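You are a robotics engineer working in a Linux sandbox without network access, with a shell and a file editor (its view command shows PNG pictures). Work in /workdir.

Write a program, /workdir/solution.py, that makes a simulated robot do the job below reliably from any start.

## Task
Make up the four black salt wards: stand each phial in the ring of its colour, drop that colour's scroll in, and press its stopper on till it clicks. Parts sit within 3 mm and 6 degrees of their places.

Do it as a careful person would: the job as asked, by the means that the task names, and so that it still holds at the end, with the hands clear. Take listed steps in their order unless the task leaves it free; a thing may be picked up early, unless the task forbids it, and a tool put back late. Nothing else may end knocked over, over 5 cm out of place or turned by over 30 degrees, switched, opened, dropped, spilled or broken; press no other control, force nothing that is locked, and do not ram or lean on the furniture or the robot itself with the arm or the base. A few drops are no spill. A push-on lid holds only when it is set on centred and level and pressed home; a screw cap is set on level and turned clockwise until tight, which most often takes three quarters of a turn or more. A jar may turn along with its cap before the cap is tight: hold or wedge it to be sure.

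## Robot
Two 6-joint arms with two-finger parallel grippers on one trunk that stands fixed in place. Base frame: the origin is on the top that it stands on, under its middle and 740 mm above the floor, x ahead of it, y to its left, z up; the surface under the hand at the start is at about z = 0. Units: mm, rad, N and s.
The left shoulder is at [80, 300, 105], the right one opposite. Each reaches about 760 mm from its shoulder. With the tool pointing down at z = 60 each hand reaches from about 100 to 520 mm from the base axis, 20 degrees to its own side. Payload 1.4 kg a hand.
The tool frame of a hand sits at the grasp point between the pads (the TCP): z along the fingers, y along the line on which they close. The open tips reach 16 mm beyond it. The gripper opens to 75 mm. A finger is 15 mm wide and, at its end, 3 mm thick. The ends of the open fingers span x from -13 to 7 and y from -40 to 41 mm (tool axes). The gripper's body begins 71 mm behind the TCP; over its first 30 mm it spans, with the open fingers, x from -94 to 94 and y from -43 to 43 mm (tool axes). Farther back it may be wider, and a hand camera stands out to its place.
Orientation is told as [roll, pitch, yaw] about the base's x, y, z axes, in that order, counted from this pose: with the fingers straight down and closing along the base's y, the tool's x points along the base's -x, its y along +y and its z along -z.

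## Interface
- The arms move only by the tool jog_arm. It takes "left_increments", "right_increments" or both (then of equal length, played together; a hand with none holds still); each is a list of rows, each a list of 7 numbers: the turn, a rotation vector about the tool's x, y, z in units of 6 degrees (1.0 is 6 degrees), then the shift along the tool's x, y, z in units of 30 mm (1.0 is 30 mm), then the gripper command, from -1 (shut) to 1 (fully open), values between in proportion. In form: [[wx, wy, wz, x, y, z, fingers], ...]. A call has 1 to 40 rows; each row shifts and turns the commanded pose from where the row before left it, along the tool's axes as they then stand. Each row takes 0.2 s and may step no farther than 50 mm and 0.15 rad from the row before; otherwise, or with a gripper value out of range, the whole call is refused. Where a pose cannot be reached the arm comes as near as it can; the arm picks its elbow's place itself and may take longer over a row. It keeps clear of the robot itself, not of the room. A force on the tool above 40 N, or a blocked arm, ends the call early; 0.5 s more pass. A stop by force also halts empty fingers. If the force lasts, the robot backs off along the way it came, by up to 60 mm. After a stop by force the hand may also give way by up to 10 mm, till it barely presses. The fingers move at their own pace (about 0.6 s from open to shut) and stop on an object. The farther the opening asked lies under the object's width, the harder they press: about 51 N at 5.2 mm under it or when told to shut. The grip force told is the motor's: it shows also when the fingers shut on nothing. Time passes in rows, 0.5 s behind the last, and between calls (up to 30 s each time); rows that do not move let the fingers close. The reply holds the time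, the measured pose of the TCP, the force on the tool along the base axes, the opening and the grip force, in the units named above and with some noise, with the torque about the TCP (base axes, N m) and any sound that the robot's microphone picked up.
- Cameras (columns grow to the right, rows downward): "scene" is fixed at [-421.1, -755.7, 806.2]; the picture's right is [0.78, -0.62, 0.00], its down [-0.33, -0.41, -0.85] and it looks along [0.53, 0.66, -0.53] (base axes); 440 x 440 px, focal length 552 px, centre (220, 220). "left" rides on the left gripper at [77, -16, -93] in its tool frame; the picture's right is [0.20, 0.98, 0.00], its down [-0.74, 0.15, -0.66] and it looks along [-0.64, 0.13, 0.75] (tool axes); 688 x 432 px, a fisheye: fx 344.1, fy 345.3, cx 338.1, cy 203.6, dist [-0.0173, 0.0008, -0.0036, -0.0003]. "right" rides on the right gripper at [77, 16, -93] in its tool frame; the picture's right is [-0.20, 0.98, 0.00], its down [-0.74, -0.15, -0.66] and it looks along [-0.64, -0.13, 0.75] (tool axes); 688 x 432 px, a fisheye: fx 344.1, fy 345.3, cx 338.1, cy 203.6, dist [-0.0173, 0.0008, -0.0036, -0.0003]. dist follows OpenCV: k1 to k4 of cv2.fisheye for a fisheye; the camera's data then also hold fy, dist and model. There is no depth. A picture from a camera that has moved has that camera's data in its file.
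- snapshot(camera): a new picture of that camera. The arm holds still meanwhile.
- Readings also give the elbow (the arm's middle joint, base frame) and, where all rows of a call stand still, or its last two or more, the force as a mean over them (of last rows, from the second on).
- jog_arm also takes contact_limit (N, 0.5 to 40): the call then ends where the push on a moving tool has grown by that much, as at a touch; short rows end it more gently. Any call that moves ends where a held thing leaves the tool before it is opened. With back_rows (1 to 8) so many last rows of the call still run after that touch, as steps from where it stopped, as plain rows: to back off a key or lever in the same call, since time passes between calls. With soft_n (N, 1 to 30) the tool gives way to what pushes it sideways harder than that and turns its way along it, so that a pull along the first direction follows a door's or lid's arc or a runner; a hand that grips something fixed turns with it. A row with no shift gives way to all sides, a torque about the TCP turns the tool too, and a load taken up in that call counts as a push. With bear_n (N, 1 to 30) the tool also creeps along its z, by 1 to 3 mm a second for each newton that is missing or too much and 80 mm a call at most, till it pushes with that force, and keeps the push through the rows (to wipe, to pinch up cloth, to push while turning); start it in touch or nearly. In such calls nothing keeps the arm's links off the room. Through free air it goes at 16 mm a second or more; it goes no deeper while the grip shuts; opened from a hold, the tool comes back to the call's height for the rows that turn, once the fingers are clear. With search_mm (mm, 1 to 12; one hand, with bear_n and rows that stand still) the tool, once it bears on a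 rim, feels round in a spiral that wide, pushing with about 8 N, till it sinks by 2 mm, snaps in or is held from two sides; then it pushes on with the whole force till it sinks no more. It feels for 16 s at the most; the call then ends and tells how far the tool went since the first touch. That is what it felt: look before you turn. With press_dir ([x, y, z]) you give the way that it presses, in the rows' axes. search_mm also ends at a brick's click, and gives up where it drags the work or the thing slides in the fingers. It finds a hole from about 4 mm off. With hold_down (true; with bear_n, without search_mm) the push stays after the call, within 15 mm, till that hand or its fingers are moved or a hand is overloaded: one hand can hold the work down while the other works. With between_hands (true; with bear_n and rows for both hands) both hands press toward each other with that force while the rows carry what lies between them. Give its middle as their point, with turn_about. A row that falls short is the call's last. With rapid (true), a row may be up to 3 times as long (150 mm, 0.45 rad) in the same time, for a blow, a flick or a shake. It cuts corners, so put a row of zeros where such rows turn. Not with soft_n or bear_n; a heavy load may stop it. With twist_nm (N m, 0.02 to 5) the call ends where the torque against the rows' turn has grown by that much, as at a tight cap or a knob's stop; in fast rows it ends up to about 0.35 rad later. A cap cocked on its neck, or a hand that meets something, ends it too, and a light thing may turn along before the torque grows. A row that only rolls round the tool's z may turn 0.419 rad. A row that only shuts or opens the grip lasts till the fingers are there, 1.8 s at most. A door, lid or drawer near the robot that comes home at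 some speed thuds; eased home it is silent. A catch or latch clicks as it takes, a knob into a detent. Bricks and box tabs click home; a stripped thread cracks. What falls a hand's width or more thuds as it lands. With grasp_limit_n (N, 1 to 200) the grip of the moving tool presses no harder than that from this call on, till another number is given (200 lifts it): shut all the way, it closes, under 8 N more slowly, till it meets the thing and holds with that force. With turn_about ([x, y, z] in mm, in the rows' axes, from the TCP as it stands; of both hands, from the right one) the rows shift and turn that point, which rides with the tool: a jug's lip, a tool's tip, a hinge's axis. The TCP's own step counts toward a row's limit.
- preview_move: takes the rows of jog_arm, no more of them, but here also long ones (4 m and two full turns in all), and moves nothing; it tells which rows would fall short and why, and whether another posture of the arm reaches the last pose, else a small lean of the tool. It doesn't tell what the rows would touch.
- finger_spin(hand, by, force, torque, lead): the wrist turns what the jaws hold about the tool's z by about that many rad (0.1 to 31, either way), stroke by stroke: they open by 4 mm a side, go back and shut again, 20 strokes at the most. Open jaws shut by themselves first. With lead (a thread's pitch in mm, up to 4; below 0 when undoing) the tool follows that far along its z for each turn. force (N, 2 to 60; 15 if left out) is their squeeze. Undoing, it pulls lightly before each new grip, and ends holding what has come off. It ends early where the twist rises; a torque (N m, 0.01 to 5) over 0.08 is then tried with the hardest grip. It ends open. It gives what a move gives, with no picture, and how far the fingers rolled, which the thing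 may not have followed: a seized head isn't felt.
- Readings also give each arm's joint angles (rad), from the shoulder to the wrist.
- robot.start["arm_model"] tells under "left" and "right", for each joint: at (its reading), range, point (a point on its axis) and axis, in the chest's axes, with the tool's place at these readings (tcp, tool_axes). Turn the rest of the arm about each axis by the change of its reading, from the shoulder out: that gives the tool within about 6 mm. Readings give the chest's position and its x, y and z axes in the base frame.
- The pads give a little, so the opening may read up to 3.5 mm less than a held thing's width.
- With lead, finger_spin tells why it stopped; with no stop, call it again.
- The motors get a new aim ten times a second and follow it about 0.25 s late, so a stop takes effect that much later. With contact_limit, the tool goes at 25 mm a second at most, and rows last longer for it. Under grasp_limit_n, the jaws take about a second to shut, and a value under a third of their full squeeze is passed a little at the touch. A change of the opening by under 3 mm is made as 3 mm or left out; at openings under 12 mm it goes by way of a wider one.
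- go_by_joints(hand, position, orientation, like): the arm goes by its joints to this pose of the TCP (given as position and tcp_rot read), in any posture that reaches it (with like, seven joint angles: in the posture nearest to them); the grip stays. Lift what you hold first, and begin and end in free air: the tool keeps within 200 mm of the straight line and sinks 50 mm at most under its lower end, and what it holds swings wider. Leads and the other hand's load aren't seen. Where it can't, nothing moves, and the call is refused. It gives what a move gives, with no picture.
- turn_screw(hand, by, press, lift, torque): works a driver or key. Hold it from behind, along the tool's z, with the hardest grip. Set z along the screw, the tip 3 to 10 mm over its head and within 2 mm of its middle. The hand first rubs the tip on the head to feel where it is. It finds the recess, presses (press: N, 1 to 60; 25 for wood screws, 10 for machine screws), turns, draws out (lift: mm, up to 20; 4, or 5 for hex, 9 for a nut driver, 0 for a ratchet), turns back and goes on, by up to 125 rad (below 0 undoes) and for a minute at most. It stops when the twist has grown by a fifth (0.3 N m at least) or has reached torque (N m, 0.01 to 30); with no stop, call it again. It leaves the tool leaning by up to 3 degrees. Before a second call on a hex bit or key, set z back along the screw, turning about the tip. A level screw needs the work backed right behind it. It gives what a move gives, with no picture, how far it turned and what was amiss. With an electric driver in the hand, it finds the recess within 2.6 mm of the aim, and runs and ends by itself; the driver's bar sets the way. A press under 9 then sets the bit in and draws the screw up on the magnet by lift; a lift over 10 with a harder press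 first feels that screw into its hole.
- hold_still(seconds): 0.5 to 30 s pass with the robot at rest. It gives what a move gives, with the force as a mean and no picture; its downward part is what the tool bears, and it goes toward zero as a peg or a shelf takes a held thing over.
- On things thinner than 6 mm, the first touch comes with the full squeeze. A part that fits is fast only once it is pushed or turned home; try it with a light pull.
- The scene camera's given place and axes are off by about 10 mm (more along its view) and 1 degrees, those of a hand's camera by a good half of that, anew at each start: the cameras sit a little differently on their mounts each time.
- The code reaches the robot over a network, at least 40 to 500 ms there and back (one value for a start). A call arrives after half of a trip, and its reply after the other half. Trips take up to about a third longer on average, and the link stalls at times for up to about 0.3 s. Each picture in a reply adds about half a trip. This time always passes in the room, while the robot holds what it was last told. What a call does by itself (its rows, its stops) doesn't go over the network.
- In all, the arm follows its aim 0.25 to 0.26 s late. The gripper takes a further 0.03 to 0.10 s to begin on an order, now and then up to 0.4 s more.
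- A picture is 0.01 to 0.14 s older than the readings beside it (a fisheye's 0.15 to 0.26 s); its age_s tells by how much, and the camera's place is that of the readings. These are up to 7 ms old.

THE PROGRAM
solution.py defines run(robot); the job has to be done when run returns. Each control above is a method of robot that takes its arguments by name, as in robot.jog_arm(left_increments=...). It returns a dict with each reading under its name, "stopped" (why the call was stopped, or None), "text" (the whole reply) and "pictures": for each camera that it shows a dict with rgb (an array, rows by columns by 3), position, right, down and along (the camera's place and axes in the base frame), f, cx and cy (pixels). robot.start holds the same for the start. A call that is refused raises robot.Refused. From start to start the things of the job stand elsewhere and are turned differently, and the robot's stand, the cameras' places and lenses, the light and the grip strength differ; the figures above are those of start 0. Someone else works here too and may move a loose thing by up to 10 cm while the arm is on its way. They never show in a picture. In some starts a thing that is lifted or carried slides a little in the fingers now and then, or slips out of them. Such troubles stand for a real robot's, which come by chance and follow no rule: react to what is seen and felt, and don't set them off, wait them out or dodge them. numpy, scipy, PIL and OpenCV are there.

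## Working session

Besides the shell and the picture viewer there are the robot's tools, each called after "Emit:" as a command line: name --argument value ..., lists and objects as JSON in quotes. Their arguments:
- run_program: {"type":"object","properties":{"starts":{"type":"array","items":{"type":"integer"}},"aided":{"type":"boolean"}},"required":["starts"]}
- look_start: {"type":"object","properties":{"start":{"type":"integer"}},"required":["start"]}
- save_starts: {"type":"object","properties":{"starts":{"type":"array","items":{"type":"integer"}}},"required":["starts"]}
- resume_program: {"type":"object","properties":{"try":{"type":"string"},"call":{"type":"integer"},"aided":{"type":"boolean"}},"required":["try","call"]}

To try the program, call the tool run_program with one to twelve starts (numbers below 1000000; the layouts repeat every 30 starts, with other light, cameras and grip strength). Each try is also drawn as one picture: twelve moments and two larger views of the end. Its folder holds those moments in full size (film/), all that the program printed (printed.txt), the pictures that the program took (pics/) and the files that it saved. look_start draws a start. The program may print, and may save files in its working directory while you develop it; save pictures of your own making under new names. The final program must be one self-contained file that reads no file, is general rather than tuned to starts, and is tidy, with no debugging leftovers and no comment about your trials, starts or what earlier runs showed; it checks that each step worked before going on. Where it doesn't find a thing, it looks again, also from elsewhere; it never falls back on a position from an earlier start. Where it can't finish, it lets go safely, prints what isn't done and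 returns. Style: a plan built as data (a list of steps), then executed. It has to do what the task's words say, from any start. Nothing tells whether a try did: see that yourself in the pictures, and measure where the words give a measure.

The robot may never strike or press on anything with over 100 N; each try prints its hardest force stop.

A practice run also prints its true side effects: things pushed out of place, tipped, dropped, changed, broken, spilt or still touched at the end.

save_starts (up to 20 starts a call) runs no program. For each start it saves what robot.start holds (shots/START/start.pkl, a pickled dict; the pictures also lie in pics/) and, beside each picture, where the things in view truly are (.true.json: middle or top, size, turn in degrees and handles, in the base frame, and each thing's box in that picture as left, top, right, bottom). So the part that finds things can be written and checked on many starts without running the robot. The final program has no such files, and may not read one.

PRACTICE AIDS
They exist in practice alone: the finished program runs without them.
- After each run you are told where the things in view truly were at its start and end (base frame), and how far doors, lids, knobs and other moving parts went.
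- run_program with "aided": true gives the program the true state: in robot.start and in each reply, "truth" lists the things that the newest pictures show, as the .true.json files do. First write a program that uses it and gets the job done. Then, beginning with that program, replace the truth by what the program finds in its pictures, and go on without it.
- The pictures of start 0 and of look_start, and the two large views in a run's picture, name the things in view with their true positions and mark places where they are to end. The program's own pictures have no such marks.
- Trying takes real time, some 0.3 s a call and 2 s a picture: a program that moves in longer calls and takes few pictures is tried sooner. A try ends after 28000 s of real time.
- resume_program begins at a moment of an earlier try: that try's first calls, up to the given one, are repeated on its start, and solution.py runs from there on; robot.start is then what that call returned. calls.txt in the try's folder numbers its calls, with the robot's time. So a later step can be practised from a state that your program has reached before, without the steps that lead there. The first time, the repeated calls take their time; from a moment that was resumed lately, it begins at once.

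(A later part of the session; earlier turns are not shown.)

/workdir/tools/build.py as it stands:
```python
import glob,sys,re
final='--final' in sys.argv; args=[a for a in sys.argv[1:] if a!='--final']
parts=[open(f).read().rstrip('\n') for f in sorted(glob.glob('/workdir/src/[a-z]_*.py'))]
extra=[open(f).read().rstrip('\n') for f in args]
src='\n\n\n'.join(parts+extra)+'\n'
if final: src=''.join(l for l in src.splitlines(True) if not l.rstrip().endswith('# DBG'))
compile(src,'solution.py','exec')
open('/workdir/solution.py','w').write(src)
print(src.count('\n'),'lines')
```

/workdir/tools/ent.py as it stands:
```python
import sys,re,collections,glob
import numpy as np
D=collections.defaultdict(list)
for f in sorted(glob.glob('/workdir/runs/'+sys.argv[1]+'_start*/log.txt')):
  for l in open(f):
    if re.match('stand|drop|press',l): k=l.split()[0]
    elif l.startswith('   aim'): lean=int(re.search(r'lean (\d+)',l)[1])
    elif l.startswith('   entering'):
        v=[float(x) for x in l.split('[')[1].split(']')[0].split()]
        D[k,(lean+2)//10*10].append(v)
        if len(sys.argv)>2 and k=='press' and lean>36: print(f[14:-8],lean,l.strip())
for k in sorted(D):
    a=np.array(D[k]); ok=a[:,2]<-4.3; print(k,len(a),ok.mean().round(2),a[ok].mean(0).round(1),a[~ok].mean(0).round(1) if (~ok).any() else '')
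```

```bash
cd /workdir && cat src/a_head.py src/i_arm.py src/h_space.py
```

```text
"""Make up the four black salt wards.

The hand cameras survey the table, and the same pictures calibrate the arms. Each step of the plan then
looks for its part, picks it, sets it in its place and checks the outcome.
"""
import contextlib
import itertools
import re
from dataclasses import dataclass, replace
from functools import cached_property, lru_cache

import cv2
import numpy as np
from scipy import sparse
from scipy.optimize import least_squares
from scipy.spatial import cKDTree
from scipy.spatial.transform import Rotation

HANDS = ("left", "right")
COLOURS = ("red", "green", "blue", "yellow")
UP = np.array([0.0, 0.0, 1.0])
DEG = np.pi / 180
# ---------------------------------------------------------------- moving an arm

class Setback(Exception):
    """Something did not go as planned."""


class Lost(Setback):
    """Something is not to be found, even in pictures of the whole table."""


class Arm(ArmModel):
    """Moves an arm to true poses, in spite of its joints' softness and friction."""

    STIFFNESS = np.array([80, 80, 80, 10, 10, 10])
    FRICTION = np.array([0.22, 0.4, 0.33, 0.2, 0.25, 0.25]) * DEG
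    STILL = 0.05 * DEG
    TOUCH = 8.0

    def __init__(self, robot, hand):
        super().__init__(hand, robot.start)
        self.robot, self.command, self.opening = robot, self.reading, self.width
        self.lead, self.slack = np.zeros((2, 6))
        self.sounds = ""

    @property
    def tool(self):
        return self.true_tool(self.q, self.ways, self.slack)

    @property
    def overhang(self):
        """About how far the load hangs below the fingertips."""
        return 2 * np.linalg.norm(self.load.centre) + 10 if self.load else 0

    def send(self, poses, **options):
        """Command these poses of the tool, in rows that aren't too long."""
        rows, fingers = [], min(self.opening / 37.5 - 1, 1)
        for start, end in itertools.pairwise([self.command, *poses]):
            for pose in between(start, end, 35, 0.13):
                step, start = np.linalg.inv(start) @ pose, pose
                rows.append((pose, [*rotvec(step[:3, :3]) / (6 * DEG), *step[:3, 3] / 30, fingers]))
        for batch in itertools.batched(rows, 40):
            increments = np.array([row for _, row in batch]).tolist()
            reply = self.robot.jog_arm(**{f"{self.hand}_increments": increments}, **options)
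            self.note(reply)
            commands = [self.command, *(pose for pose, _ in batch)]
            self.command, self.sounds = commands[-1], self.sounds + str(reply.get("heard", ""))
            if "reach" in reply["text"] or "heard" in reply["text"] or reply["stopped"]: log("   TEXT", [l[:170] for l in reply["text"].splitlines() if not l.startswith(("left_", "right_", "chest", "head ", "t:")) and "joints allow" not in l])  # DBG
            short = re.search(r"out of reach\D*(\d+)", reply["text"])
            if reply["stopped"] or short:
                pressing = not reply["stopped"] and self.force > self.TOUCH
                self.command, self.lead = commands[int(short[1]) - 1] if pressing else self.reading, np.zeros(6)
                raise Setback(f"the {self.hand} arm stopped short: {reply['stopped'] or 'out of reach'}")

    def follow(self, path, touching=False):
        """Move through these joint readings, leading each joint by what its friction holds back."""
        commands, anchor = [], self.q
        for q in [*path, path[-1]]:
            moved = abs(q - anchor) > self.STILL
            self.lead, anchor = np.where(moved, np.sign(q - anchor), self.lead), np.where(moved, q, anchor)
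            commands.append(q + self.lead * self.FRICTION)
        self.send(self.chain.forward(np.array(commands))[0])
        if not touching:
            if self.force > self.TOUCH and np.linalg.norm((self.reading - self.command)[:3, 3]) > 14:
                raise Setback(f"something is in the {self.hand} arm's way")
            # Count the remaining error towards the command, so that the next move makes up for it.
            self.command = self.chain.forward(commands[-1] + 0.6 * (self.q - path[-1]))[0]

    def line(self, start, end, pace=10):
        """Joint readings along the straight way between two true poses, so many mm a row."""
        path = self.joints_for(between(start, end, pace, 0.06), self.ways, self.slack)
        if self.chain.slack(path).min() < 0:
            raise Setback(f"a move is beyond the {self.hand} arm's reach")
        return path

    def move(self, pose, pace=10, touching=False):
        """Move the tool straight to a true pose."""
        path = self.line(self.tool, pose, pace)
        ways = np.where(abs(path - self.q) > self.STILL, np.sign(path - self.q), self.ways)
        self.follow(path - self.errors[2] * (ways - self.ways), touching)

    def miss(self, pose):
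        """How far the lower end of the load, or else the tool, is from where this pose has it."""
        point = self.load.centre - self.load.axis * rest_height(self.load.kind, UP) if self.load else np.zeros(3)
        return apply(self.tool, point) - apply(pose, point)

    def settle(self, pose, tolerance):
        """Come down to a true pose with a run-up in every joint, again and again until it is met."""
        for _ in range(7):
            if np.linalg.norm(self.miss(pose) * [1, 1, 0.25]) < tolerance:
                break
            end, above = self.joints_for(np.array([pose, shifted(pose, 7 * UP)]), self.ways, self.slack)
            if self.chain.slack(np.array([end, above])).min() < 0:
                raise Setback(f"a move is beyond the {self.hand} arm's reach")
            run_up = above - end
            run_up[[0, 4, 5]] = -0.7 * DEG
            end -= self.errors[2] * (-np.sign(run_up) - self.ways)
            self.follow(end + np.array([1, 1, 0.75, 0.5, 0.25, 0])[:, None] * run_up)
            log("      miss", (self.miss(pose) @ turn(self.chain.azimuth(pose[:3, 3]) * UP)).round(1))  # DBG

    def pressing(self, q, force, point=PAD):
        """The joint commands that press a point of the tool straight down with this force, from these readings."""
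        tool, points, axes = self.chain.forward(q + self.errors[0])
        torques = np.cross(axes, apply(tool, point[None]) - points) @ UP * -force / 1000
        return q + torques / self.STIFFNESS

    def bear(self, q, force):
        """Press the load straight down with this force, from these joint readings."""
        start = self.chain.inverse(self.command[None])[0]
        path = np.linspace(start, self.pressing(q, force, self.load.centre) + self.lead * self.FRICTION, 7)[1:]
        if self.chain.slack(path).min() < 0:
            raise Setback(f"the {self.hand} arm cannot press here")
        self.send(self.chain.forward(np.vstack([path, path[-1:]]))[0])

    def grip(self, opening, force=200):
        self.opening = opening
        self.send([self.command], grasp_limit_n=force)

    def snapshot(self):
        return View(self.robot.snapshot(camera=self.hand)["pictures"][self.hand], self)

    def polar(self, azimuth, radius, height, lean, spin=0):
        """The joint angles for a tool pose given round this arm's waist, in mm and degrees."""
        place = self.chain.base + radius * bearing(azimuth * DEG) + height * UP
        return self.chain.inverse(frame(attitude((azimuth + spin) * DEG, lean * DEG), place)[None])[0]

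    def joint_line(self, corners):
        """Rows of joint angles along straight lines between these."""
        path = []
        for start, end in itertools.pairwise(corners):
            tools = self.chain.forward(np.linspace(start, end, 9))[0]
            length = np.linalg.norm(np.diff(tools[:, :3, 3], axis=0), axis=1).max() * 8
            angle = np.linalg.norm(rotvec(tools[1:, :3, :3] @ np.swapaxes(tools[:-1, :3, :3], 1, 2)), axis=1).max() * 8
            rows = int(max(length / 28, angle / 0.1, abs(end - start).max() / 0.1)) + 1
            path += list(np.linspace(start, end, rows + 1)[1:])
# ---------------------------------------------------------------- free space

@dataclass
class Box:
    pose: np.ndarray
    size: np.ndarray
    colour = None

    def distance(self, points):
        beyond = abs((points - self.pose[:3, 3]) @ self.pose[:3, :3]) - self.size / 2
        return np.linalg.norm(np.maximum(beyond, 0), axis=-1) + np.minimum(beyond.max(-1), 0)

    def footprint(self, points):
        """The level distance from the box, below zero over it."""
        return Box(self.pose, self.size + 1e4 * UP).distance(points)

    def hides(self, thing, eye):
        beside = self.footprint(thing.centre) > 0 and thing.floor < self.size[2] - 5
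        return beside and self.distance(np.linspace(eye, thing.centre * [1, 1, 0], 60)).min() < 5

    def silhouette(self, _):
        corners = np.array([[1, 1, 1], [1, -1, 1], [-1, -1, 1], [-1, 1, 1], [1, 1, 1]]) * self.size / 2
        return subdivide(apply(self.pose, corners), [30] * 4)[:, 0]


@dataclass
class Rod:
    centre: np.ndarray
    axis: np.ndarray
    radius: float
    length: float

    @classmethod
    def round(cls, thing):
        radii, heights = np.transpose(BODIES[thing.kind])
        middle = thing.centre + thing.axis * (heights.min() + heights.max()) / 2
        return cls(middle, thing.axis, radii.max(), np.ptp(heights))

    def distance(self, points):
        offset = points - self.centre
        along = offset @ self.axis
        out = np.sqrt(np.maximum((offset ** 2).sum(-1) - along ** 2, 0)) - self.radius
        over = abs(along) - self.length / 2
        return np.hypot(np.maximum(out, 0), np.maximum(over, 0)) + np.minimum(np.maximum(out, over), 0)

    def balls(self):
        reach = max(self.length / 2 - 0.6 * self.radius, 0)
        heights = np.linspace(-reach, reach, int(2 * reach / self.radius) + 2)
        return np.array([[*(self.centre + height * self.axis), self.radius] for height in heights])


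TRUNK, PEDESTAL = Rod(400 * UP, UP, 55, 800), Rod(58 * UP, UP, 66, 136)
LINK = 50


def hand_balls(width):
    """Balls (x, y, z, radius) that fill the gripper and its camera, in the tool frame."""
    balls = []
    for z, radius in ((14.6, 1.5), (10.5, 2), (5.5, 2.4), (-0.5, 2.9), (-8, 3.6), (-17, 5), (-29, 7.5), (-44, 11)):
        near, far = 6.3 - radius, -5.4 - 0.9 * (15.6 - z) + 1.3 * radius
        for x in np.linspace(near, far, int((near - far) / max(2 * radius, 6)) + 2):
            balls += [[x, side * (width / 2 + radius), z, radius] for side in (1, -1)]
    reach = max(30, width / 2 + 12)
    balls += [[x, y, -57, 17] for x in (-80, -56, -32, -8) for y in (-reach, 0, reach)]
    motor = [[-44, 0, -95, 36], [-44, 0, -135, 40]]
    camera = [[10, 0, -130, 14], [38, 0, -122, 14], [80, 12, -98, 21], [80, -12, -98, 21]]
    return np.array(balls + motor + camera)


def arm_balls(arm, q, width, load=None, as_read=False):
    """The middles and radii of balls that fill an arm and its load, truly or as read, for an array of joint angles."""
    balls = hand_balls(width) if load is None else np.vstack([hand_balls(width), Rod.round(load).balls()])
    tool, joints, _ = arm.chain.forward(q)
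    links = [joints[:, k] + share * (joints[:, k + 1] - joints[:, k]) for k in (1, 2) for share in (0.25, 0.5, 0.75, 1)]
    links = np.stack(links + [joints[:, 4], joints[:, 5]], 1)
    hand = apply(tool if as_read else arm.true_tool(q, 0), balls[:, :3])
    return np.hstack([hand, links]), np.r_[balls[:, 3], np.full(links.shape[1], LINK)]


def mosaic(views, height):
    """A grid on a level plane, and the two hues of its points."""
    grid, layers = lattice(np.arange(60, 720, 3.0), np.arange(-750, 690, 3.0), height), []
    for view in views:
        pixels = np.float32(view.pixels(grid))
        unseen = (sample(view.open, pixels) == 0) | (np.linalg.norm(grid - view.eye, axis=-1) > 560)
        layers.append(np.where(unseen[..., None], np.nan, hues(cv2.remap(view.image, pixels, None, cv2.INTER_LINEAR))))
    layers = np.sort(layers, 0)
    middle = np.maximum(np.isfinite(layers).sum(0, keepdims=True) - 1, 0) // 2
    return grid, *np.moveaxis(np.take_along_axis(layers, middle, 0)[0], -1, 0)


def best_fit(layer, grid, template, yaws):
    """Where a template, a function of the offset from its middle, fits a map best, and how well."""
    steps = np.arange(-75, 76) * (grid[1, 0, 0] - grid[0, 0, 0])
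    offsets, fits = lattice(steps, steps), []
    for yaw in yaws:
        kernel = np.float32(template(offsets @ turn(yaw * UP)))
        match = cv2.filter2D(np.float32(layer), -1, kernel / kernel[kernel > 0].sum(), borderType=cv2.BORDER_CONSTANT)
        fits.append((match.max(), frame(turn(yaw * UP), grid.reshape(-1, 3)[match.argmax()])))
    return max(fits, key=lambda fit: fit[0])


def border(distance):
    return np.clip(-distance / 2, -1, 1) * (abs(distance) < 10)


def find_boards(views):
    """The wooden boards, by their edges against the redder table; the plainest is taken first."""
    grid, redness, yellowness = mosaic(views, BOARD_TOP)
    wooden, redness = np.float32(yellowness - redness / 2 > 0.07), np.nan_to_num(redness)
    around = cv2.GaussianBlur(redness * wooden, (0, 0), 5) / (cv2.GaussianBlur(wooden, (0, 0), 5) + 1e-6)
    pale, found = np.clip((around - redness) / 0.02, -1, 1) * wooden, {}

    def fit(name):
        board = Box(np.eye(4), BOARDS[name])
        return *best_fit(pale, grid, lambda p: border(board.footprint(p)), np.arange(0, 180, 1.5) * DEG), name

    for _ in BOARDS:
        score, pose, name = max((fit(name) for name in BOARDS if name not in found), key=lambda guess: guess[0])
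        log("   board", name, round(score, 2))  # DBG
        if score > 0.95:
            found[name] = Box(shifted(pose, -UP * BOARD_TOP / 2), BOARDS[name])
            pale *= found[name].distance(grid) > 12
    return found


def find_leaflet(views, boxes):
    """The leaflet's sloping front, by the line where the table gives way to paper."""
    grid, _, yellowness = mosaic(views, 0)
    paper = np.nan_to_num(np.clip((np.nanmedian(yellowness[yellowness > 0.22]) - 0.15 - yellowness) / 0.06, -1, 1))
    for box in boxes:
        paper *= box.distance(grid) > 15

    def front(p):
        return (border(-p[..., 0]) + 0.15 * (abs(p[..., 0] - 45) < 45)) * (abs(p[..., 1]) < LEAFLET[1] / 2)

    score, pose = best_fit(paper, grid, front, np.arange(-30, 30) * DEG)
    log("   leaflet", round(score, 2))  # DBG
    middle = frame(turn([0, LEAFLET_LEAN, 0])) @ frame(position=LEAFLET * [0.5, 0, 0.5])
    return Box(pose @ middle, LEAFLET) if score > 0.3 else None
```

```bash
cd /workdir && python3 tools/ent.py '02[0-9]' v
```

```text
020_start24 72 entering (0, 0) [ 1.  -1.2 -5.1] 1.0
022_start60 50 entering (0, 0) [-0.2  0.7 -3.5] 0.9
022_start60 50 entering (0, 0) [-0.3  1.7 -6.6] 0.9
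022_start63 63 entering (0, 0) [ 0.5  0.1 -6.6] 0.5
022_start68 37 entering (0, 0) [ 1.5  0.4 -6.3] 3.1
022_start68 47 entering (0, 0) [ 2.4  0.6 -6.2] 2.3
022_start74 37 entering (0, 0) [ 2.7  0.4 -6.6] 2.8
022_start74 56 entering (0, 0) [ 1.2 -0.2 -6.7] 2.3
022_start82 69 entering (0, 0) [ 0.4  0.7 -6.9] 0.9
024_start120 72 entering (0, 0) [ 0.7  0.5 -5.5] 1.5
024_start121 51 entering (0, 0) [ 0.9  1.1 -6.9] 1.4
024_start125 64 entering (0, 0) [ 0.7 -1.  -6. ] 0.5
024_start128 38 entering (0, 0) [ 1.6  0.7 -5.6] 2.6
024_start128 47 entering (0, 0) [ 1.   1.2 -6.3] 1.6
024_start131 41 entering (0, 0) [ 2.6 -0.7 -6.1] 0.6
024_start131 37 entering (0, 0) [ 4.9 -0.8  0.3] 2.1
024_start131 37 entering (0, 0) [-0.8  1.5 -6.6] 2.1
024_start132 68 entering (0, 0) [ 0.9 -0.3 -6.6] 0.9
024_start133 46 entering (0, 0) [ 1.5  0.4 -6.3] 1.1
024_start138 50 entering (0, 0) [ 1.2  0.6 -5.9] 1.2
024_start138 70 entering (0, 0) [ 1.1  0.3 -6.5] 0.6
026_start132 62 entering (0, 0) [ 2.2  0.7 -5.9] 1.1
026_start134 37 entering (0, 0) [ 1.4  0.1 -6.4] 1.8
026_start137 50 entering (0, 0) [5.4 1.3 1.4] 3.6
026_start137 50 entering (0, 0) [5.1 0.2 1.1] 1.8
026_start137 50 entering (1.2, 0) [ 0.4  1.  -6.8] 1.2
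026_start144 76 entering (0, 0) [ 5.3 -0.5 -0.1] 2.5
026_start144 76 entering (0, 0) [ 0.4  0.  -6.5] 1.2
026_start34 37 entering (0, 0) [ 0.4 -0.1 -6.4] 1.2
026_start34 72 entering (0, 0) [ 1.7 -0.3 -5.6] 1.9
026_start35 49 entering (0, 0) [ 1.1 -0.9 -6.9] 0.4
026_start43 44 entering (0, 0) [ 1.9  0.5 -6. ] 1.5
026_start47 51 entering (0, 0) [ 0.5 -0.5 -6.4] 1.4
026_start47 67 entering (0, 0) [ 0.9  0.8 -6.4] 2.0
027_start111 45 entering (0, 0) [ 5.4 -0.6 -0.5] 0.8
027_start111 45 entering (0, 0) [ 0.7  0.7 -6.7] 1.3
027_start45 41 entering (0, 0) [ 6.9  0.8 -0.1] 3.3
027_start45 41 entering (0, 0) [ 7.   0.1 -0.4] 3.1
027_start45 41 entering (1.2, 0) [6.  1.7 0.5] 3.9
027_start45 41 entering (-1.2, 0) [ 1.5 -0.1 -6. ] 3.2
027_start45 66 entering (0, 0) [-0.1  1.3 -6. ] 0.7
027_start55 49 entering (0, 0) [-0.   0.5 -5.2] 1.3
029_start1020 72 entering (0, 0) [-0.1  0.6 -6.2] 0.8
('drop', 20) 111 1.0 [-0.  -0.2 -8.7] 
('drop', 30) 18 1.0 [-0.2  0.4 -9. ] 
('drop', 40) 11 1.0 [ 0.   0.  -8.7] 
('drop', 50) 1 1.0 [-0.3 -0.8 -5.5] 
('drop', 60) 11 1.0 [ 0.2 -0.  -7.3] 
('drop', 70) 11 1.0 [ 0.5  0.3 -7.5] 
('drop', 80) 3 1.0 [-0.2  0.1 -8.2] 
('press', 10) 3 0.67 [-0.2 -0.6 -6.5] [2.4 0.1 0.8]
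('press', 20) 97 1.0 [ 0.8  0.  -6.3] 
('press', 30) 22 0.77 [ 1.   0.2 -6.3] [ 4.5 -0.1  0.6]
('press', 40) 12 0.67 [ 1.6  0.4 -6.2] [ 6.3  0.5 -0.1]
('press', 50) 11 0.73 [ 0.6  0.4 -6.4] [ 3.4  0.7 -0.3]
('press', 60) 5 1.0 [ 0.8  0.4 -6.2] 
('press', 70) 9 0.89 [ 0.8  0.  -6.1] [ 5.3 -0.5 -0.1]
('stand', 10) 1 1.0 [-0.6 -0.3 -8.8] 
('stand', 20) 174 0.93 [-0.3 -0.2 -8.2] [ 0.7 -0.   0.1]
('stand', 30) 6 0.83 [ -0.3  -0.2 -10.5] [ 4.6 -0.5  0.3]
('stand', 40) 5 0.8 [ 0.4 -0.  -8. ] [ 3.4  1.7 -1.1]
('stand', 70) 15 0.13 [-0.2  0.4 -6.8] [ 2.7 -0.5 -1.1]
('stand', 80) 10 0.2 [ 1.2 -0.4 -7.2] [ 4.  -0.5 -0.9]
```

```bash
cd /workdir && python3 tools/build.py --final && python3 tools/lint.py 120; grep -n "log(\|DBG\|truth\|open(\|pickle\|Recorder\|print(" solution.py; cp solution.py runs/sol030.py; diff runs/sol028.py runs/sol030.py; free -m
```

```text
2147 lines
UNUSED run 2131
UNUSED stand 2020
UNUSED press 2030
UNDEFINED set()
182:    return -np.diff(np.log(rgb + np.float32(6)))
198:    level = np.log(rgb + np.float32(6))
522:    def open(self):
783:        level = np.log(cv2.GaussianBlur(image.max(-1), (0, 0), 2) + 6)
964:        return max([0] + [box.size[2] for box in self.boxes.values() if box.footprint(place) < margin])
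969:        under = {name for name, box in self.boxes.items() if box.footprint(place) < 20}
1199:    def footprint(self, points):
1204:        beside = self.footprint(thing.centre) > 0 and thing.floor < self.size[2] - 5
1302:        return *best_fit(pale, grid, lambda p: border(board.footprint(p)), np.arange(0, 180, 1.5) * DEG), name
1614:        room += [1.5 * abs(box.footprint(spots)) if name == "stopper board" else box.footprint(spots)
2108:        print(f"setback: {trouble}")
2147:            print(f"not done: {step.action} the {step.colour} {step.kind}")
1481,1482d1480
< HOP_COST, DRAG = 5.0, 24.0
< PRESSES = (5, 11, 18, 25, 31, 37)
               total        used        free      shared  buff/cache   available
Mem:            3984         355        3479          13         396        3628
Swap:              0           0           0
```

Emit:
run_program --starts '[1268,1299,1330,1361,1392,1423,1454,1485]' --aided false

```text
start 1268: the program ran to its end; ended at 734 s after 392 calls; force stops 0; side effects: none; picture: runs/030_start1268/film.png
truly, at the start (base frame, mm): soapstone holder middle [438.0, 117.0, 16.0], turned -77.0 degrees; green phial middle [378.0, 439.0, 54.0], turned -87.0 degrees; green scroll middle [439.0, -133.0, 36.0], turned 63.0 degrees; yellow phial middle [246.0, 432.0, 54.0], turned -87.0 degrees; yellow scroll middle [495.0, -245.0, 18.0], turned 159.0 degrees; red phial middle [449.0, 353.0, 54.0], turned -87.0 degrees; red scroll middle [291.0, -100.0, 36.0], turned -133.0 degrees; blue phial middle [317.0, 346.0, 54.0], turned -87.0 degrees; blue scroll middle [320.0, -43.0, 18.0], turned -95.0 degrees; green stopper middle [419.0, -264.0, 12.0], turned -173.0 degrees; yellow stopper middle [444.0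, -38.0, 12.0], turned 124.0 degrees; red stopper middle [449.0, -218.0, 30.0], turned -111.0 degrees; blue stopper middle [177.0, -201.0, 12.0], turned -109.0 degrees; phial board middle [348.0, 398.0, 9.0], turned -87.0 degrees; stopper board middle [360.0, -159.0, 9.0], turned -90.0 degrees; purple t-shirt middle [190.0, -490.0, 26.0], its own corners (two of the hem, then the upper outer ends) [[102.0, -443.0, 2.0], [218.0, -561.0, 2.0], [237.0, -539.0, 16.0], [168.0, -416.0, 1.0]], the middle of its top edge [297.0, -554.0, 8.0], 20% lying open
truly, at the end (base frame, mm): soapstone holder middle [438.0, 117.0, 16.0], turned -77.0 degrees; green phial middle [419.0, 196.0, 60.0], turned -123.0 degrees; green scroll middle [419.0, 196.0, 80.0], turned 99.0 degrees; yellow phial middle [432.0, 143.0, 60.0], turned -178.0 degrees; yellow scroll middle [431.0, 144.0, 80.0], turned -146.0 degrees; red phial middle [444.0, 90.0, 60.0], turned -125.0 degrees; red scroll middle [444.0, 88.0, 80.0], turned -99.0 degrees; blue phial middle [456.0, 38.0, 60.0], turned -105.0 degrees; blue scroll middle [455.0, 38.0, 80.0], turned -83.0 degrees; green stopper middle [419.0, 196.0, 113.0], turned -156.0 degrees; yellow stopper middle [432.0, 143.0, 113.0], turned 94.0 degrees; red stopper middle [444.0, 90.0, 113.0], turned -88.0 degrees; blue stopper middle [456.0, 38.0, 113.0], turned -79.0 degrees; purple t-shirt middle [190.0, -490.0, 26.0], its own corners (two of the hem, then the upper outer ends) [[102.0, -443.0, 2.0], [218.0, -561.0, 2.0], [237.0, -539.0, 16.0], [168.0, -416.0, 1.0]], the middle of its top edge [297.0, -554.0, 8.0], 20% lying open; phial board middle [348.0, 398.0, 9.0], turned -87.0 degrees; stopper board middle [360.0, -159.0, 9.0], turned -90.0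 degrees
setback: the blue phial is not where it seemed
setback: the blue phial is not where it seemed
setback: the yellow stopper is not where it seemed

start 1299: the program ran to its end; ended at 537 s after 318 calls; force stops 0; side effects: none; picture: runs/030_start1299/film.png
truly, at the start (base frame, mm): soapstone holder middle [360.0, 142.0, 16.0], turned 5.0 degrees; green phial middle [376.0, 435.0, 54.0], turned -86.0 degrees; green scroll middle [262.0, -75.0, 36.0], turned -176.0 degrees; yellow phial middle [245.0, 426.0, 54.0], turned -86.0 degrees; yellow scroll middle [379.0, -191.0, 36.0], turned -179.0 degrees; red phial middle [448.0, 349.0, 54.0], turned -86.0 degrees; red scroll middle [230.0, -19.0, 8.0], turned 1.0 degrees; blue phial middle [317.0, 340.0, 54.0], turned -86.0 degrees; blue scroll middle [422.0, -34.0, 18.0], turned 127.0 degrees; green stopper middle [434.0, -213.0, 12.0], turned 120.0 degrees; yellow stopper middle [278.0, -30.0, 12.0], turned 21.0 degrees; red stopper middle [363.0, -256.0, 12.0], turned -79.0 degrees; blue stopper middle [266.0, -146.0, 30.0], turned 10.0 degrees; phial board middle [347.0, 393.0, 9.0], turned -86.0 degrees; stopper board middle [327.0, -119.0, 9.0], turned -89.0 degrees; purple t-shirt middle [190.0, -490.0, 26.0], its own corners (two of the hem, then the upper outer ends) [[102.0, -443.0, 2.0], [218.0, -561.0, 2.0], [237.0, -539.0, 16.0], [168.0, -416.0, 1.0]], the middle of its top edge [297.0, -554.0, 8.0], 20% lying open
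truly, at the end (base frame, mm): soapstone holder middle [360.0, 142.0, 16.0], turned 5.0 degrees; green phial middle [279.0, 135.0, 60.0], turned -140.0 degrees; green scroll middle [279.0, 137.0, 80.0], turned -161.0 degrees; yellow phial middle [333.0, 139.0, 60.0], turned -141.0 degrees; yellow scroll middle [332.0, 139.0, 80.0], turned -137.0 degrees; red phial middle [387.0, 145.0, 60.0], turned -118.0 degrees; red scroll middle [385.0, 144.0, 80.0], turned -64.0 degrees; blue phial middle [441.0, 150.0, 60.0], turned -117.0 degrees; blue scroll middle [440.0, 152.0, 80.0], turned 139.0 degrees; green stopper middle [279.0, 135.0, 113.0], turned 95.0 degrees; yellow stopper middle [333.0, 139.0, 113.0], turned 93.0 degrees; red stopper middle [387.0, 145.0, 113.0], turned -44.0 degrees; blue stopper middle [441.0, 150.0, 113.0], turned 51.0 degrees; phial board middle [347.0, 392.0, 9.0], turned -86.0 degrees; purple t-shirt middle [190.0, -490.0, 26.0], its own corners (two of the hem, then the upper outer ends) [[102.0, -443.0, 2.0], [218.0, -561.0, 2.0], [237.0, -539.0, 16.0], [168.0, -416.0, 1.0]], the middle of its top edge [297.0, -554.0, 8.0], 20% lying open; stopper board middle [327.0, -119.0, 9.0], turned -89.0 degrees

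start 1330: the program ran to its end; ended at 559 s after 323 calls; force stops 0; side effects: none; picture: runs/030_start1330/film.png
truly, at the start (base frame, mm): soapstone holder middle [307.0, 54.0, 16.0], turned 14.0 degrees; green phial middle [392.0, 381.0, 54.0], turned -90.0 degrees; green scroll middle [359.0, -177.0, 36.0], turned 37.0 degrees; yellow phial middle [260.0, 381.0, 54.0], turned -90.0 degrees; yellow scroll middle [357.0, -108.0, 18.0], turned 47.0 degrees; red phial middle [458.0, 291.0, 54.0], turned -90.0 degrees; red scroll middle [190.0, -171.0, 8.0], turned 90.0 degrees; blue phial middle [326.0, 291.0, 54.0], turned -90.0 degrees; blue scroll middle [340.0, -143.0, 36.0], turned -48.0 degrees; green stopper middle [454.0, -103.0, 12.0], turned -33.0 degrees; yellow stopper middle [328.0, -227.0, 30.0], turned 135.0 degrees; red stopper middle [511.0, -311.0, 12.0], turned 139.0 degrees; blue stopper middle [264.0, -335.0, 12.0], turned -56.0 degrees; phial board middle [360.0, 341.0, 9.0], turned -90.0 degrees; stopper board middle [360.0, -209.0, 9.0], turned -90.0 degrees; ward set leaflet middle [617.0, 112.0, 133.0], turned -90.0 degrees
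truly, at the end (base frame, mm): soapstone holder middle [307.0, 54.0, 16.0], turned 14.0 degrees; green phial middle [229.0, 35.0, 60.0], turned -151.0 degrees; green scroll middle [228.0, 33.0, 80.0], turned 121.0 degrees; yellow phial middle [280.0, 47.0, 60.0], turned -125.0 degrees; yellow scroll middle [279.0, 49.0, 80.0], turned 53.0 degrees; red phial middle [333.0, 61.0, 60.0], turned -126.0 degrees; red scroll middle [331.0, 60.0, 80.0], turned -123.0 degrees; blue phial middle [385.0, 74.0, 60.0], turned -108.0 degrees; blue scroll middle [384.0, 75.0, 80.0], turned -32.0 degrees; green stopper middle [229.0, 35.0, 113.0], turned 3.0 degrees; yellow stopper middle [280.0, 47.0, 113.0], turned 178.0 degrees; red stopper middle [333.0, 61.0, 113.0], turned -162.0 degrees; blue stopper middle [385.0, 74.0, 113.0], turned 40.0 degrees; phial board middle [360.0, 341.0, 9.0], turned -90.0 degrees; stopper board middle [360.0, -209.0, 9.0], turned -90.0 degrees; purple t-shirt middle [190.0, -540.0, 26.0], its own corners (two of the hem, then the upper outer ends) [[102.0, -493.0, 2.0], [218.0, -611.0, 2.0], [237.0, -589.0, 16.0], [168.0, -466.0, 1.0]], the middle of its top edge [297.0, -604.0, 8.0], 20% lying open
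setback: the right arm stopped short: out of reach

start 1361: the program ran to its end; ended at 598 s after 333 calls; force stops 0; side effects: none; picture: runs/030_start1361/film.png
truly, at the start (base frame, mm): soapstone holder middle [341.0, 134.0, 16.0], turned 176.0 degrees; green phial middle [359.0, 423.0, 54.0], turned -84.0 degrees; green scroll middle [314.0, -62.0, 18.0], turned -113.0 degrees; yellow phial middle [228.0, 409.0, 54.0], turned -84.0 degrees; yellow scroll middle [374.0, -166.0, 36.0], turned -2.0 degrees; red phial middle [435.0, 341.0, 54.0], turned -84.0 degrees; red scroll middle [179.0, -53.0, 18.0], turned -52.0 degrees; blue phial middle [303.0, 327.0, 54.0], turned -84.0 degrees; blue scroll middle [501.0, -196.0, 36.0], turned 85.0 degrees; green stopper middle [428.0, -176.0, 30.0], turned 102.0 degrees; yellow stopper middle [333.0, -288.0, 12.0], turned -90.0 degrees; red stopper middle [447.0, -109.0, 30.0], turned -88.0 degrees; phial board middle [332.0, 380.0, 9.0], turned -84.0 degrees; stopper board middle [360.0, -159.0, 9.0], turned -90.0 degrees; ward set leaflet middle [626.0, 129.0, 133.0], turned -89.0 degrees; purple t-shirt middle [190.0, -490.0, 26.0], its own corners (two of the hem, then the upper outer ends) [[102.0, -443.0, 2.0], [218.0, -561.0, 2.0], [237.0, -539.0, 16.0], [168.0, -416.0, 1.0]], the middle of its top edge [297.0, -554.0, 8.0], 20% lying open
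truly, at the end (base frame, mm): soapstone holder middle [341.0, 134.0, 16.0], turned 176.0 degrees; green phial middle [422.0, 128.0, 60.0], turned -129.0 degrees; green scroll middle [420.0, 128.0, 80.0], turned -80.0 degrees; yellow phial middle [369.0, 133.0, 60.0], turned -174.0 degrees; yellow scroll middle [368.0, 133.0, 80.0], turned 34.0 degrees; red phial middle [314.0, 137.0, 60.0], turned -126.0 degrees; red scroll middle [313.0, 136.0, 80.0], turned -11.0 degrees; blue phial middle [260.0, 141.0, 60.0], turned -126.0 degrees; blue scroll middle [259.0, 140.0, 80.0], turned 157.0 degrees; green stopper middle [422.0, 128.0, 113.0], turned 120.0 degrees; yellow stopper middle [369.0, 133.0, 113.0], turned -72.0 degrees; red stopper middle [314.0, 137.0, 113.0], turned -65.0 degrees; blue stopper middle [260.0, 141.0, 113.0], turned -67.0 degrees; phial board middle [332.0, 380.0, 9.0], turned -84.0 degrees; purple t-shirt middle [190.0, -490.0, 26.0], its own corners (two of the hem, then the upper outer ends) [[102.0, -443.0, 2.0], [218.0, -561.0, 2.0], [237.0, -539.0, 16.0], [168.0, -416.0, 1.0]], the middle of its top edge [297.0, -554.0, 8.0], 20% lying open; stopper board middle [360.0, -159.0, 9.0], turned -90.0 degrees

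start 1392: the program ran to its end; ended at 672 s after 351 calls; force stops 0; side effects: none; picture: runs/030_start1392/film.png
truly, at the start (base frame, mm): soapstone holder middle [388.0, -162.0, 16.0], turned 83.0 degrees; green phial middle [374.0, 170.0, 54.0], turned -86.0 degrees; green scroll middle [421.0, -506.0, 36.0], turned -34.0 degrees; yellow phial middle [243.0, 162.0, 54.0], turned -86.0 degrees; yellow scroll middle [439.0, -466.0, 36.0], turned -80.0 degrees; red phial middle [446.0, 84.0, 54.0], turned -86.0 degrees; red scroll middle [206.0, -361.0, 18.0], turned -144.0 degrees; blue phial middle [314.0, 76.0, 54.0], turned -86.0 degrees; blue scroll middle [420.0, -349.0, 18.0], turned 135.0 degrees; green stopper middle [395.0, -570.0, 12.0], turned 78.0 degrees; yellow stopper middle [308.0, -364.0, 12.0], turned -56.0 degrees; red stopper middle [460.0, -556.0, 13.0], turned -3.0 degrees; blue stopper middle [196.0, -558.0, 12.0], turned -84.0 degrees; phial board middle [345.0, 128.0, 9.0], turned -86.0 degrees; stopper board middle [360.0, -459.0, 9.0], turned -90.0 degrees; purple t-shirt middle [190.0, -790.0, 26.0], its own corners (two of the hem, then the upper outer ends) [[102.0, -743.0, 2.0], [218.0, -861.0, 2.0], [237.0, -839.0, 16.0], [168.0, -716.0, 1.0]], the middle of its top edge [297.0, -854.0, 8.0], 20% lying open
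truly, at the end (base frame, mm): soapstone holder middle [388.0, -162.0, 16.0], turned 83.0 degrees; green phial middle [379.0, -242.0, 60.0], turned -164.0 degrees; green scroll middle [378.0, -241.0, 80.0], turned -4.0 degrees; yellow phial middle [385.0, -188.0, 60.0], turned -122.0 degrees; yellow scroll middle [385.0, -190.0, 80.0], turned -38.0 degrees; red phial middle [392.0, -134.0, 60.0], turned -98.0 degrees; red scroll middle [390.0, -134.0, 80.0], turned -155.0 degrees; blue phial middle [398.0, -81.0, 60.0], turned -106.0 degrees; blue scroll middle [399.0, -80.0, 80.0], turned 176.0 degrees; green stopper middle [379.0, -242.0, 113.0], turned 120.0 degrees; yellow stopper middle [385.0, -188.0, 113.0], turned 46.0 degrees; red stopper middle [392.0, -134.0, 113.0], turned 127.0 degrees; blue stopper middle [398.0, -81.0, 113.0], turned 6.0 degrees; phial board middle [345.0, 128.0, 9.0], turned -86.0 degrees; stopper board middle [360.0, -459.0, 9.0], turned -90.0 degrees; ward set leaflet middle [617.0, -184.0, 133.0], turned -90.0 degrees

start 1423: the program ran to its end; ended at 671 s after 349 calls; force stops 0; side effects: none; picture: runs/030_start1423/film.png
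truly, at the start (base frame, mm): soapstone holder middle [363.0, -166.0, 16.0], turned -75.0 degrees; green phial middle [386.0, 134.0, 54.0], turned -94.0 degrees; green scroll middle [313.0, -579.0, 18.0], turned 64.0 degrees; yellow phial middle [254.0, 143.0, 54.0], turned -94.0 degrees; yellow scroll middle [426.0, -309.0, 18.0], turned 34.0 degrees; red phial middle [445.0, 40.0, 54.0], turned -94.0 degrees; red scroll middle [215.0, -365.0, 36.0], turned 94.0 degrees; blue phial middle [314.0, 49.0, 54.0], turned -94.0 degrees; blue scroll middle [335.0, -450.0, 36.0], turned 105.0 degrees; green stopper middle [513.0, -387.0, 12.0], turned -53.0 degrees; yellow stopper middle [286.0, -418.0, 30.0], turned 177.0 degrees; red stopper middle [359.0, -501.0, 12.0], turned -11.0 degrees; blue stopper middle [184.0, -563.0, 12.0], turned -93.0 degrees; purple t-shirt middle [190.0, -790.0, 26.0], its own corners (two of the hem, then the upper outer ends) [[102.0, -743.0, 2.0], [218.0, -861.0, 2.0], [237.0, -839.0, 16.0], [168.0, -716.0, 1.0]], the middle of its top edge [297.0, -854.0, 8.0], 20% lying open; phial board middle [351.0, 96.0, 9.0], turned -94.0 degrees; stopper board middle [327.0, -414.0, 9.0], turned -79.0 degrees
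truly, at the end (base frame, mm): soapstone holder middle [363.0, -166.0, 16.0], turned -75.0 degrees; green phial middle [342.0, -87.0, 60.0], turned -124.0 degrees; green scroll middle [342.0, -87.0, 80.0], turned 135.0 degrees; yellow phial middle [356.0, -140.0, 60.0], turned -82.0 degrees; yellow scroll middle [356.0, -139.0, 80.0], turned 59.0 degrees; red phial middle [370.0, -192.0, 60.0], turned -113.0 degrees; red scroll middle [369.0, -192.0, 80.0], turned -174.0 degrees; blue phial middle [384.0, -244.0, 60.0], turned -128.0 degrees; blue scroll middle [385.0, -243.0, 80.0], turned 147.0 degrees; green stopper middle [342.0, -87.0, 113.0], turned 112.0 degrees; yellow stopper middle [356.0, -140.0, 113.0], turned -129.0 degrees; red stopper middle [370.0, -192.0, 113.0], turned 79.0 degrees; blue stopper middle [384.0, -244.0, 113.0], turned -51.0 degrees; stopper board middle [327.0, -414.0, 9.0], turned -79.0 degrees; phial board middle [351.0, 96.0, 9.0], turned -94.0 degrees; ward set leaflet middle [627.0, -226.0, 133.0], turned -89.0 degrees

start 1454: the program ran to its end; ended at 728 s after 379 calls; force stops 0; side effects: none; picture: runs/030_start1454/film.png
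truly, at the start (base frame, mm): soapstone holder middle [369.0, 148.0, 16.0], turned -16.0 degrees; green phial middle [382.0, 442.0, 54.0], turned -98.0 degrees; green scroll middle [493.0, -59.0, 18.0], turned 176.0 degrees; yellow phial middle [251.0, 460.0, 54.0], turned -98.0 degrees; yellow scroll middle [381.0, -78.0, 8.0], turned 179.0 degrees; red phial middle [436.0, 344.0, 54.0], turned -98.0 degrees; red scroll middle [160.0, -85.0, 18.0], turned -99.0 degrees; blue phial middle [305.0, 362.0, 54.0], turned -98.0 degrees; blue scroll middle [415.0, -280.0, 18.0], turned 30.0 degrees; green stopper middle [316.0, -151.0, 30.0], turned -29.0 degrees; yellow stopper middle [356.0, -38.0, 12.0], turned 107.0 degrees; red stopper middle [494.0, -162.0, 30.0], turned 24.0 degrees; blue stopper middle [222.0, -183.0, 30.0], turned -59.0 degrees; phial board middle [345.0, 407.0, 9.0], turned -98.0 degrees; stopper board middle [350.0, -175.0, 9.0], turned -91.0 degrees; ward set leaflet middle [617.0, 116.0, 133.0], turned -90.0 degrees
truly, at the end (base frame, mm): soapstone holder middle [369.0, 148.0, 16.0], turned -16.0 degrees; green phial middle [291.0, 171.0, 60.0], turned -152.0 degrees; green scroll middle [291.0, 171.0, 80.0], turned -163.0 degrees; yellow phial middle [343.0, 155.0, 60.0], turned -158.0 degrees; yellow scroll middle [344.0, 157.0, 80.0], turned 100.0 degrees; red phial middle [395.0, 141.0, 60.0], turned -133.0 degrees; red scroll middle [394.0, 140.0, 80.0], turned -52.0 degrees; blue phial middle [447.0, 126.0, 60.0], turned -93.0 degrees; blue scroll middle [446.0, 124.0, 80.0], turned 78.0 degrees; green stopper middle [291.0, 171.0, 113.0], turned 4.0 degrees; yellow stopper middle [343.0, 155.0, 113.0], turned 131.0 degrees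; red stopper middle [395.0, 141.0, 113.0], turned 54.0 degrees; blue stopper middle [447.0, 126.0, 113.0], turned 31.0 degrees; purple t-shirt middle [190.0, -490.0, 26.0], its own corners (two of the hem, then the upper outer ends) [[102.0, -443.0, 2.0], [218.0, -561.0, 2.0], [237.0, -539.0, 16.0], [168.0, -416.0, 1.0]], the middle of its top edge [297.0, -554.0, 8.0], 20% lying open; phial board middle [345.0, 407.0, 9.0], turned -98.0 degrees; stopper board middle [350.0, -175.0, 9.0], turned -91.0 degrees

start 1485: the program ran to its end; ended at 600 s after 357 calls; force stops 0; side effects: none; picture: runs/030_start1485/film.png
truly, at the start (base frame, mm): soapstone holder middle [419.0, 113.0, 16.0], turned 107.0 degrees; green phial middle [392.0, 431.0, 54.0], turned -90.0 degrees; green scroll middle [446.0, -285.0, 18.0], turned -167.0 degrees; yellow phial middle [260.0, 431.0, 54.0], turned -90.0 degrees; yellow scroll middle [453.0, -246.0, 18.0], turned 91.0 degrees; red phial middle [458.0, 341.0, 54.0], turned -90.0 degrees; red scroll middle [287.0, -104.0, 36.0], turned -90.0 degrees; blue phial middle [326.0, 341.0, 54.0], turned -90.0 degrees; blue scroll middle [416.0, -47.0, 18.0], turned -161.0 degrees; green stopper middle [305.0, -263.0, 13.0], turned 177.0 degrees; yellow stopper middle [394.0, -159.0, 30.0], turned 105.0 degrees; red stopper middle [385.0, -259.0, 12.0], turned -125.0 degrees; phial board middle [360.0, 391.0, 9.0], turned -90.0 degrees; stopper board middle [360.0, -159.0, 9.0], turned -90.0 degrees; ward set leaflet middle [632.0, 140.0, 133.0], turned -90.0 degrees; purple t-shirt middle [190.0, -490.0, 26.0], its own corners (two of the hem, then the upper outer ends) [[102.0, -443.0, 2.0], [218.0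, -561.0, 2.0], [237.0, -539.0, 16.0], [168.0, -416.0, 1.0]], the middle of its top edge [297.0, -554.0, 8.0], 20% lying open
truly, at the end (base frame, mm): soapstone holder middle [419.0, 113.0, 16.0], turned 107.0 degrees; green phial middle [443.0, 36.0, 60.0], turned -144.0 degrees; green scroll middle [442.0, 36.0, 80.0], turned -126.0 degrees; yellow phial middle [427.0, 88.0, 60.0], turned -174.0 degrees; yellow scroll middle [426.0, 89.0, 80.0], turned 121.0 degrees; red phial middle [411.0, 139.0, 60.0], turned -126.0 degrees; red scroll middle [413.0, 138.0, 80.0], turned -54.0 degrees; blue phial middle [396.0, 190.0, 60.0], turned -150.0 degrees; blue scroll middle [395.0, 190.0, 80.0], turned -138.0 degrees; green stopper middle [443.0, 36.0, 113.0], turned -107.0 degrees; yellow stopper middle [427.0, 88.0, 113.0], turned 123.0 degrees; red stopper middle [411.0, 139.0, 113.0], turned -138.0 degrees; blue stopper middle [396.0, 190.0, 113.0], turned -175.0 degrees; phial board middle [360.0, 391.0, 9.0], turned -90.0 degrees; purple t-shirt middle [190.0, -490.0, 26.0], its own corners (two of the hem, then the upper outer ends) [[102.0, -443.0, 2.0], [218.0, -561.0, 2.0], [237.0, -539.0, 16.0], [168.0, -416.0, 1.0]], the middle of its top edge [297.0, -554.0, 8.0], 20% lying open; stopper board middle [360.0, -159.0, 9.0], turned -90.0 degrees
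```

View /workdir/runs/030_start1268/film.png

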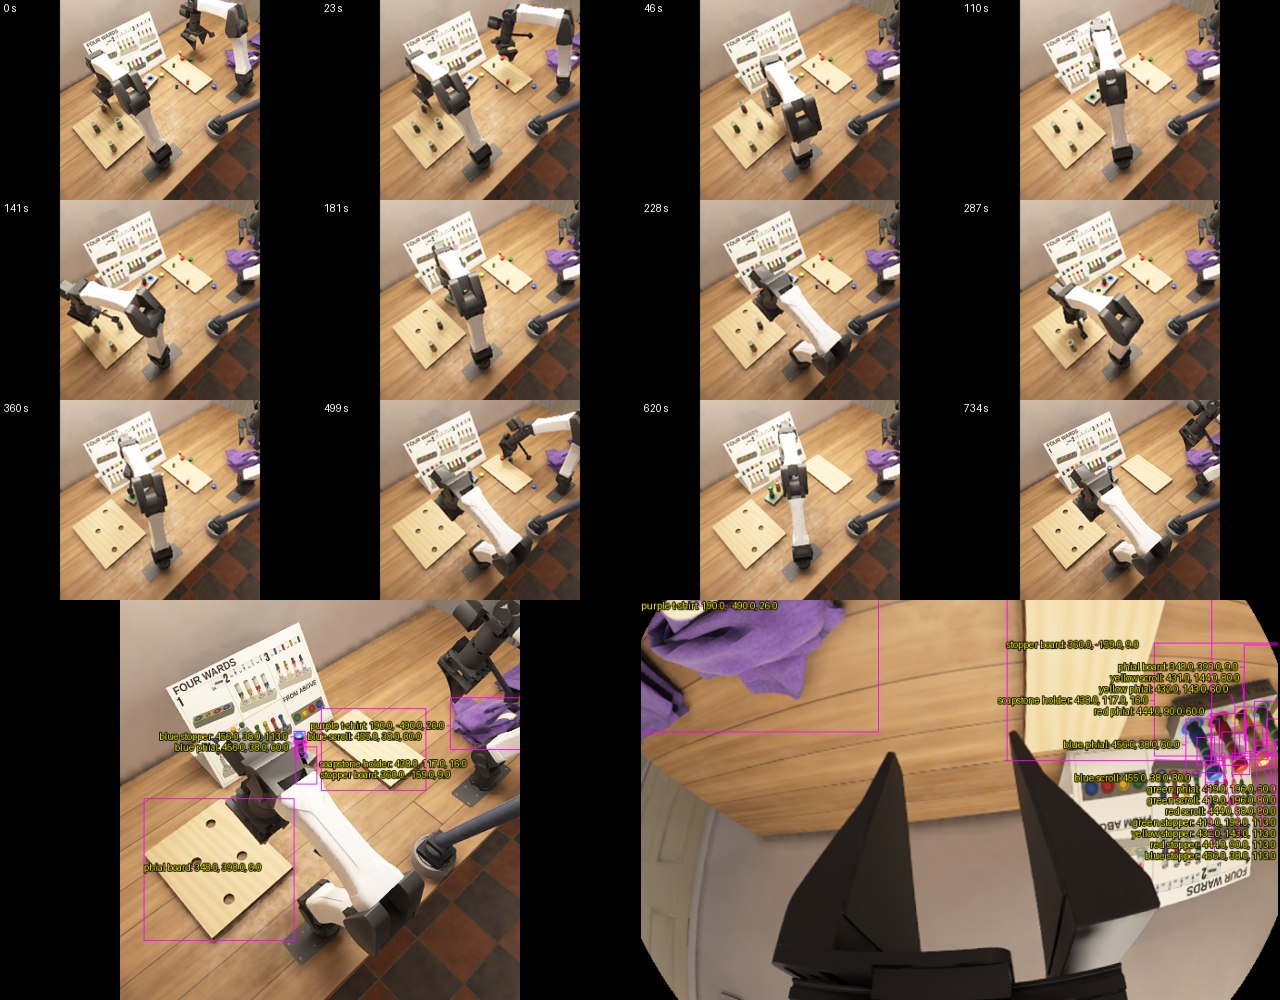

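```bash
cd /workdir && ls runs/030_start1330 runs/030_start1330/film; grep -n -i "reach\|stopp" runs/030_start1330/calls.txt | cut -c1-250 | head; head -5 runs/030_start1330/calls.txt | cut -c1-250; for d in runs/030_start*; do echo $d $(grep -c -i "snap\b" $d/calls.txt); done
```

```text
runs/030_start1330:
calls.txt
film
film.png
pics
printed.txt
solution.py

runs/030_start1330/film:
00_0s.png
01_23s.png
02_47s.png
03_96s.png
04_121s.png
05_155s.png
06_193s.png
07_244s.png
08_309s.png
09_370s.png
10_463s.png
11_559s.png
1 1.5 s jog_arm
2 1.6 s snapshot
3 4.0 s jog_arm
4 4.1 s snapshot
5 6.6 s jog_arm
runs/030_start1268 0
runs/030_start1299 0
runs/030_start1330 0
runs/030_start1361 0
runs/030_start1392 0
runs/030_start1423 0
runs/030_start1454 0
runs/030_start1485 0
```

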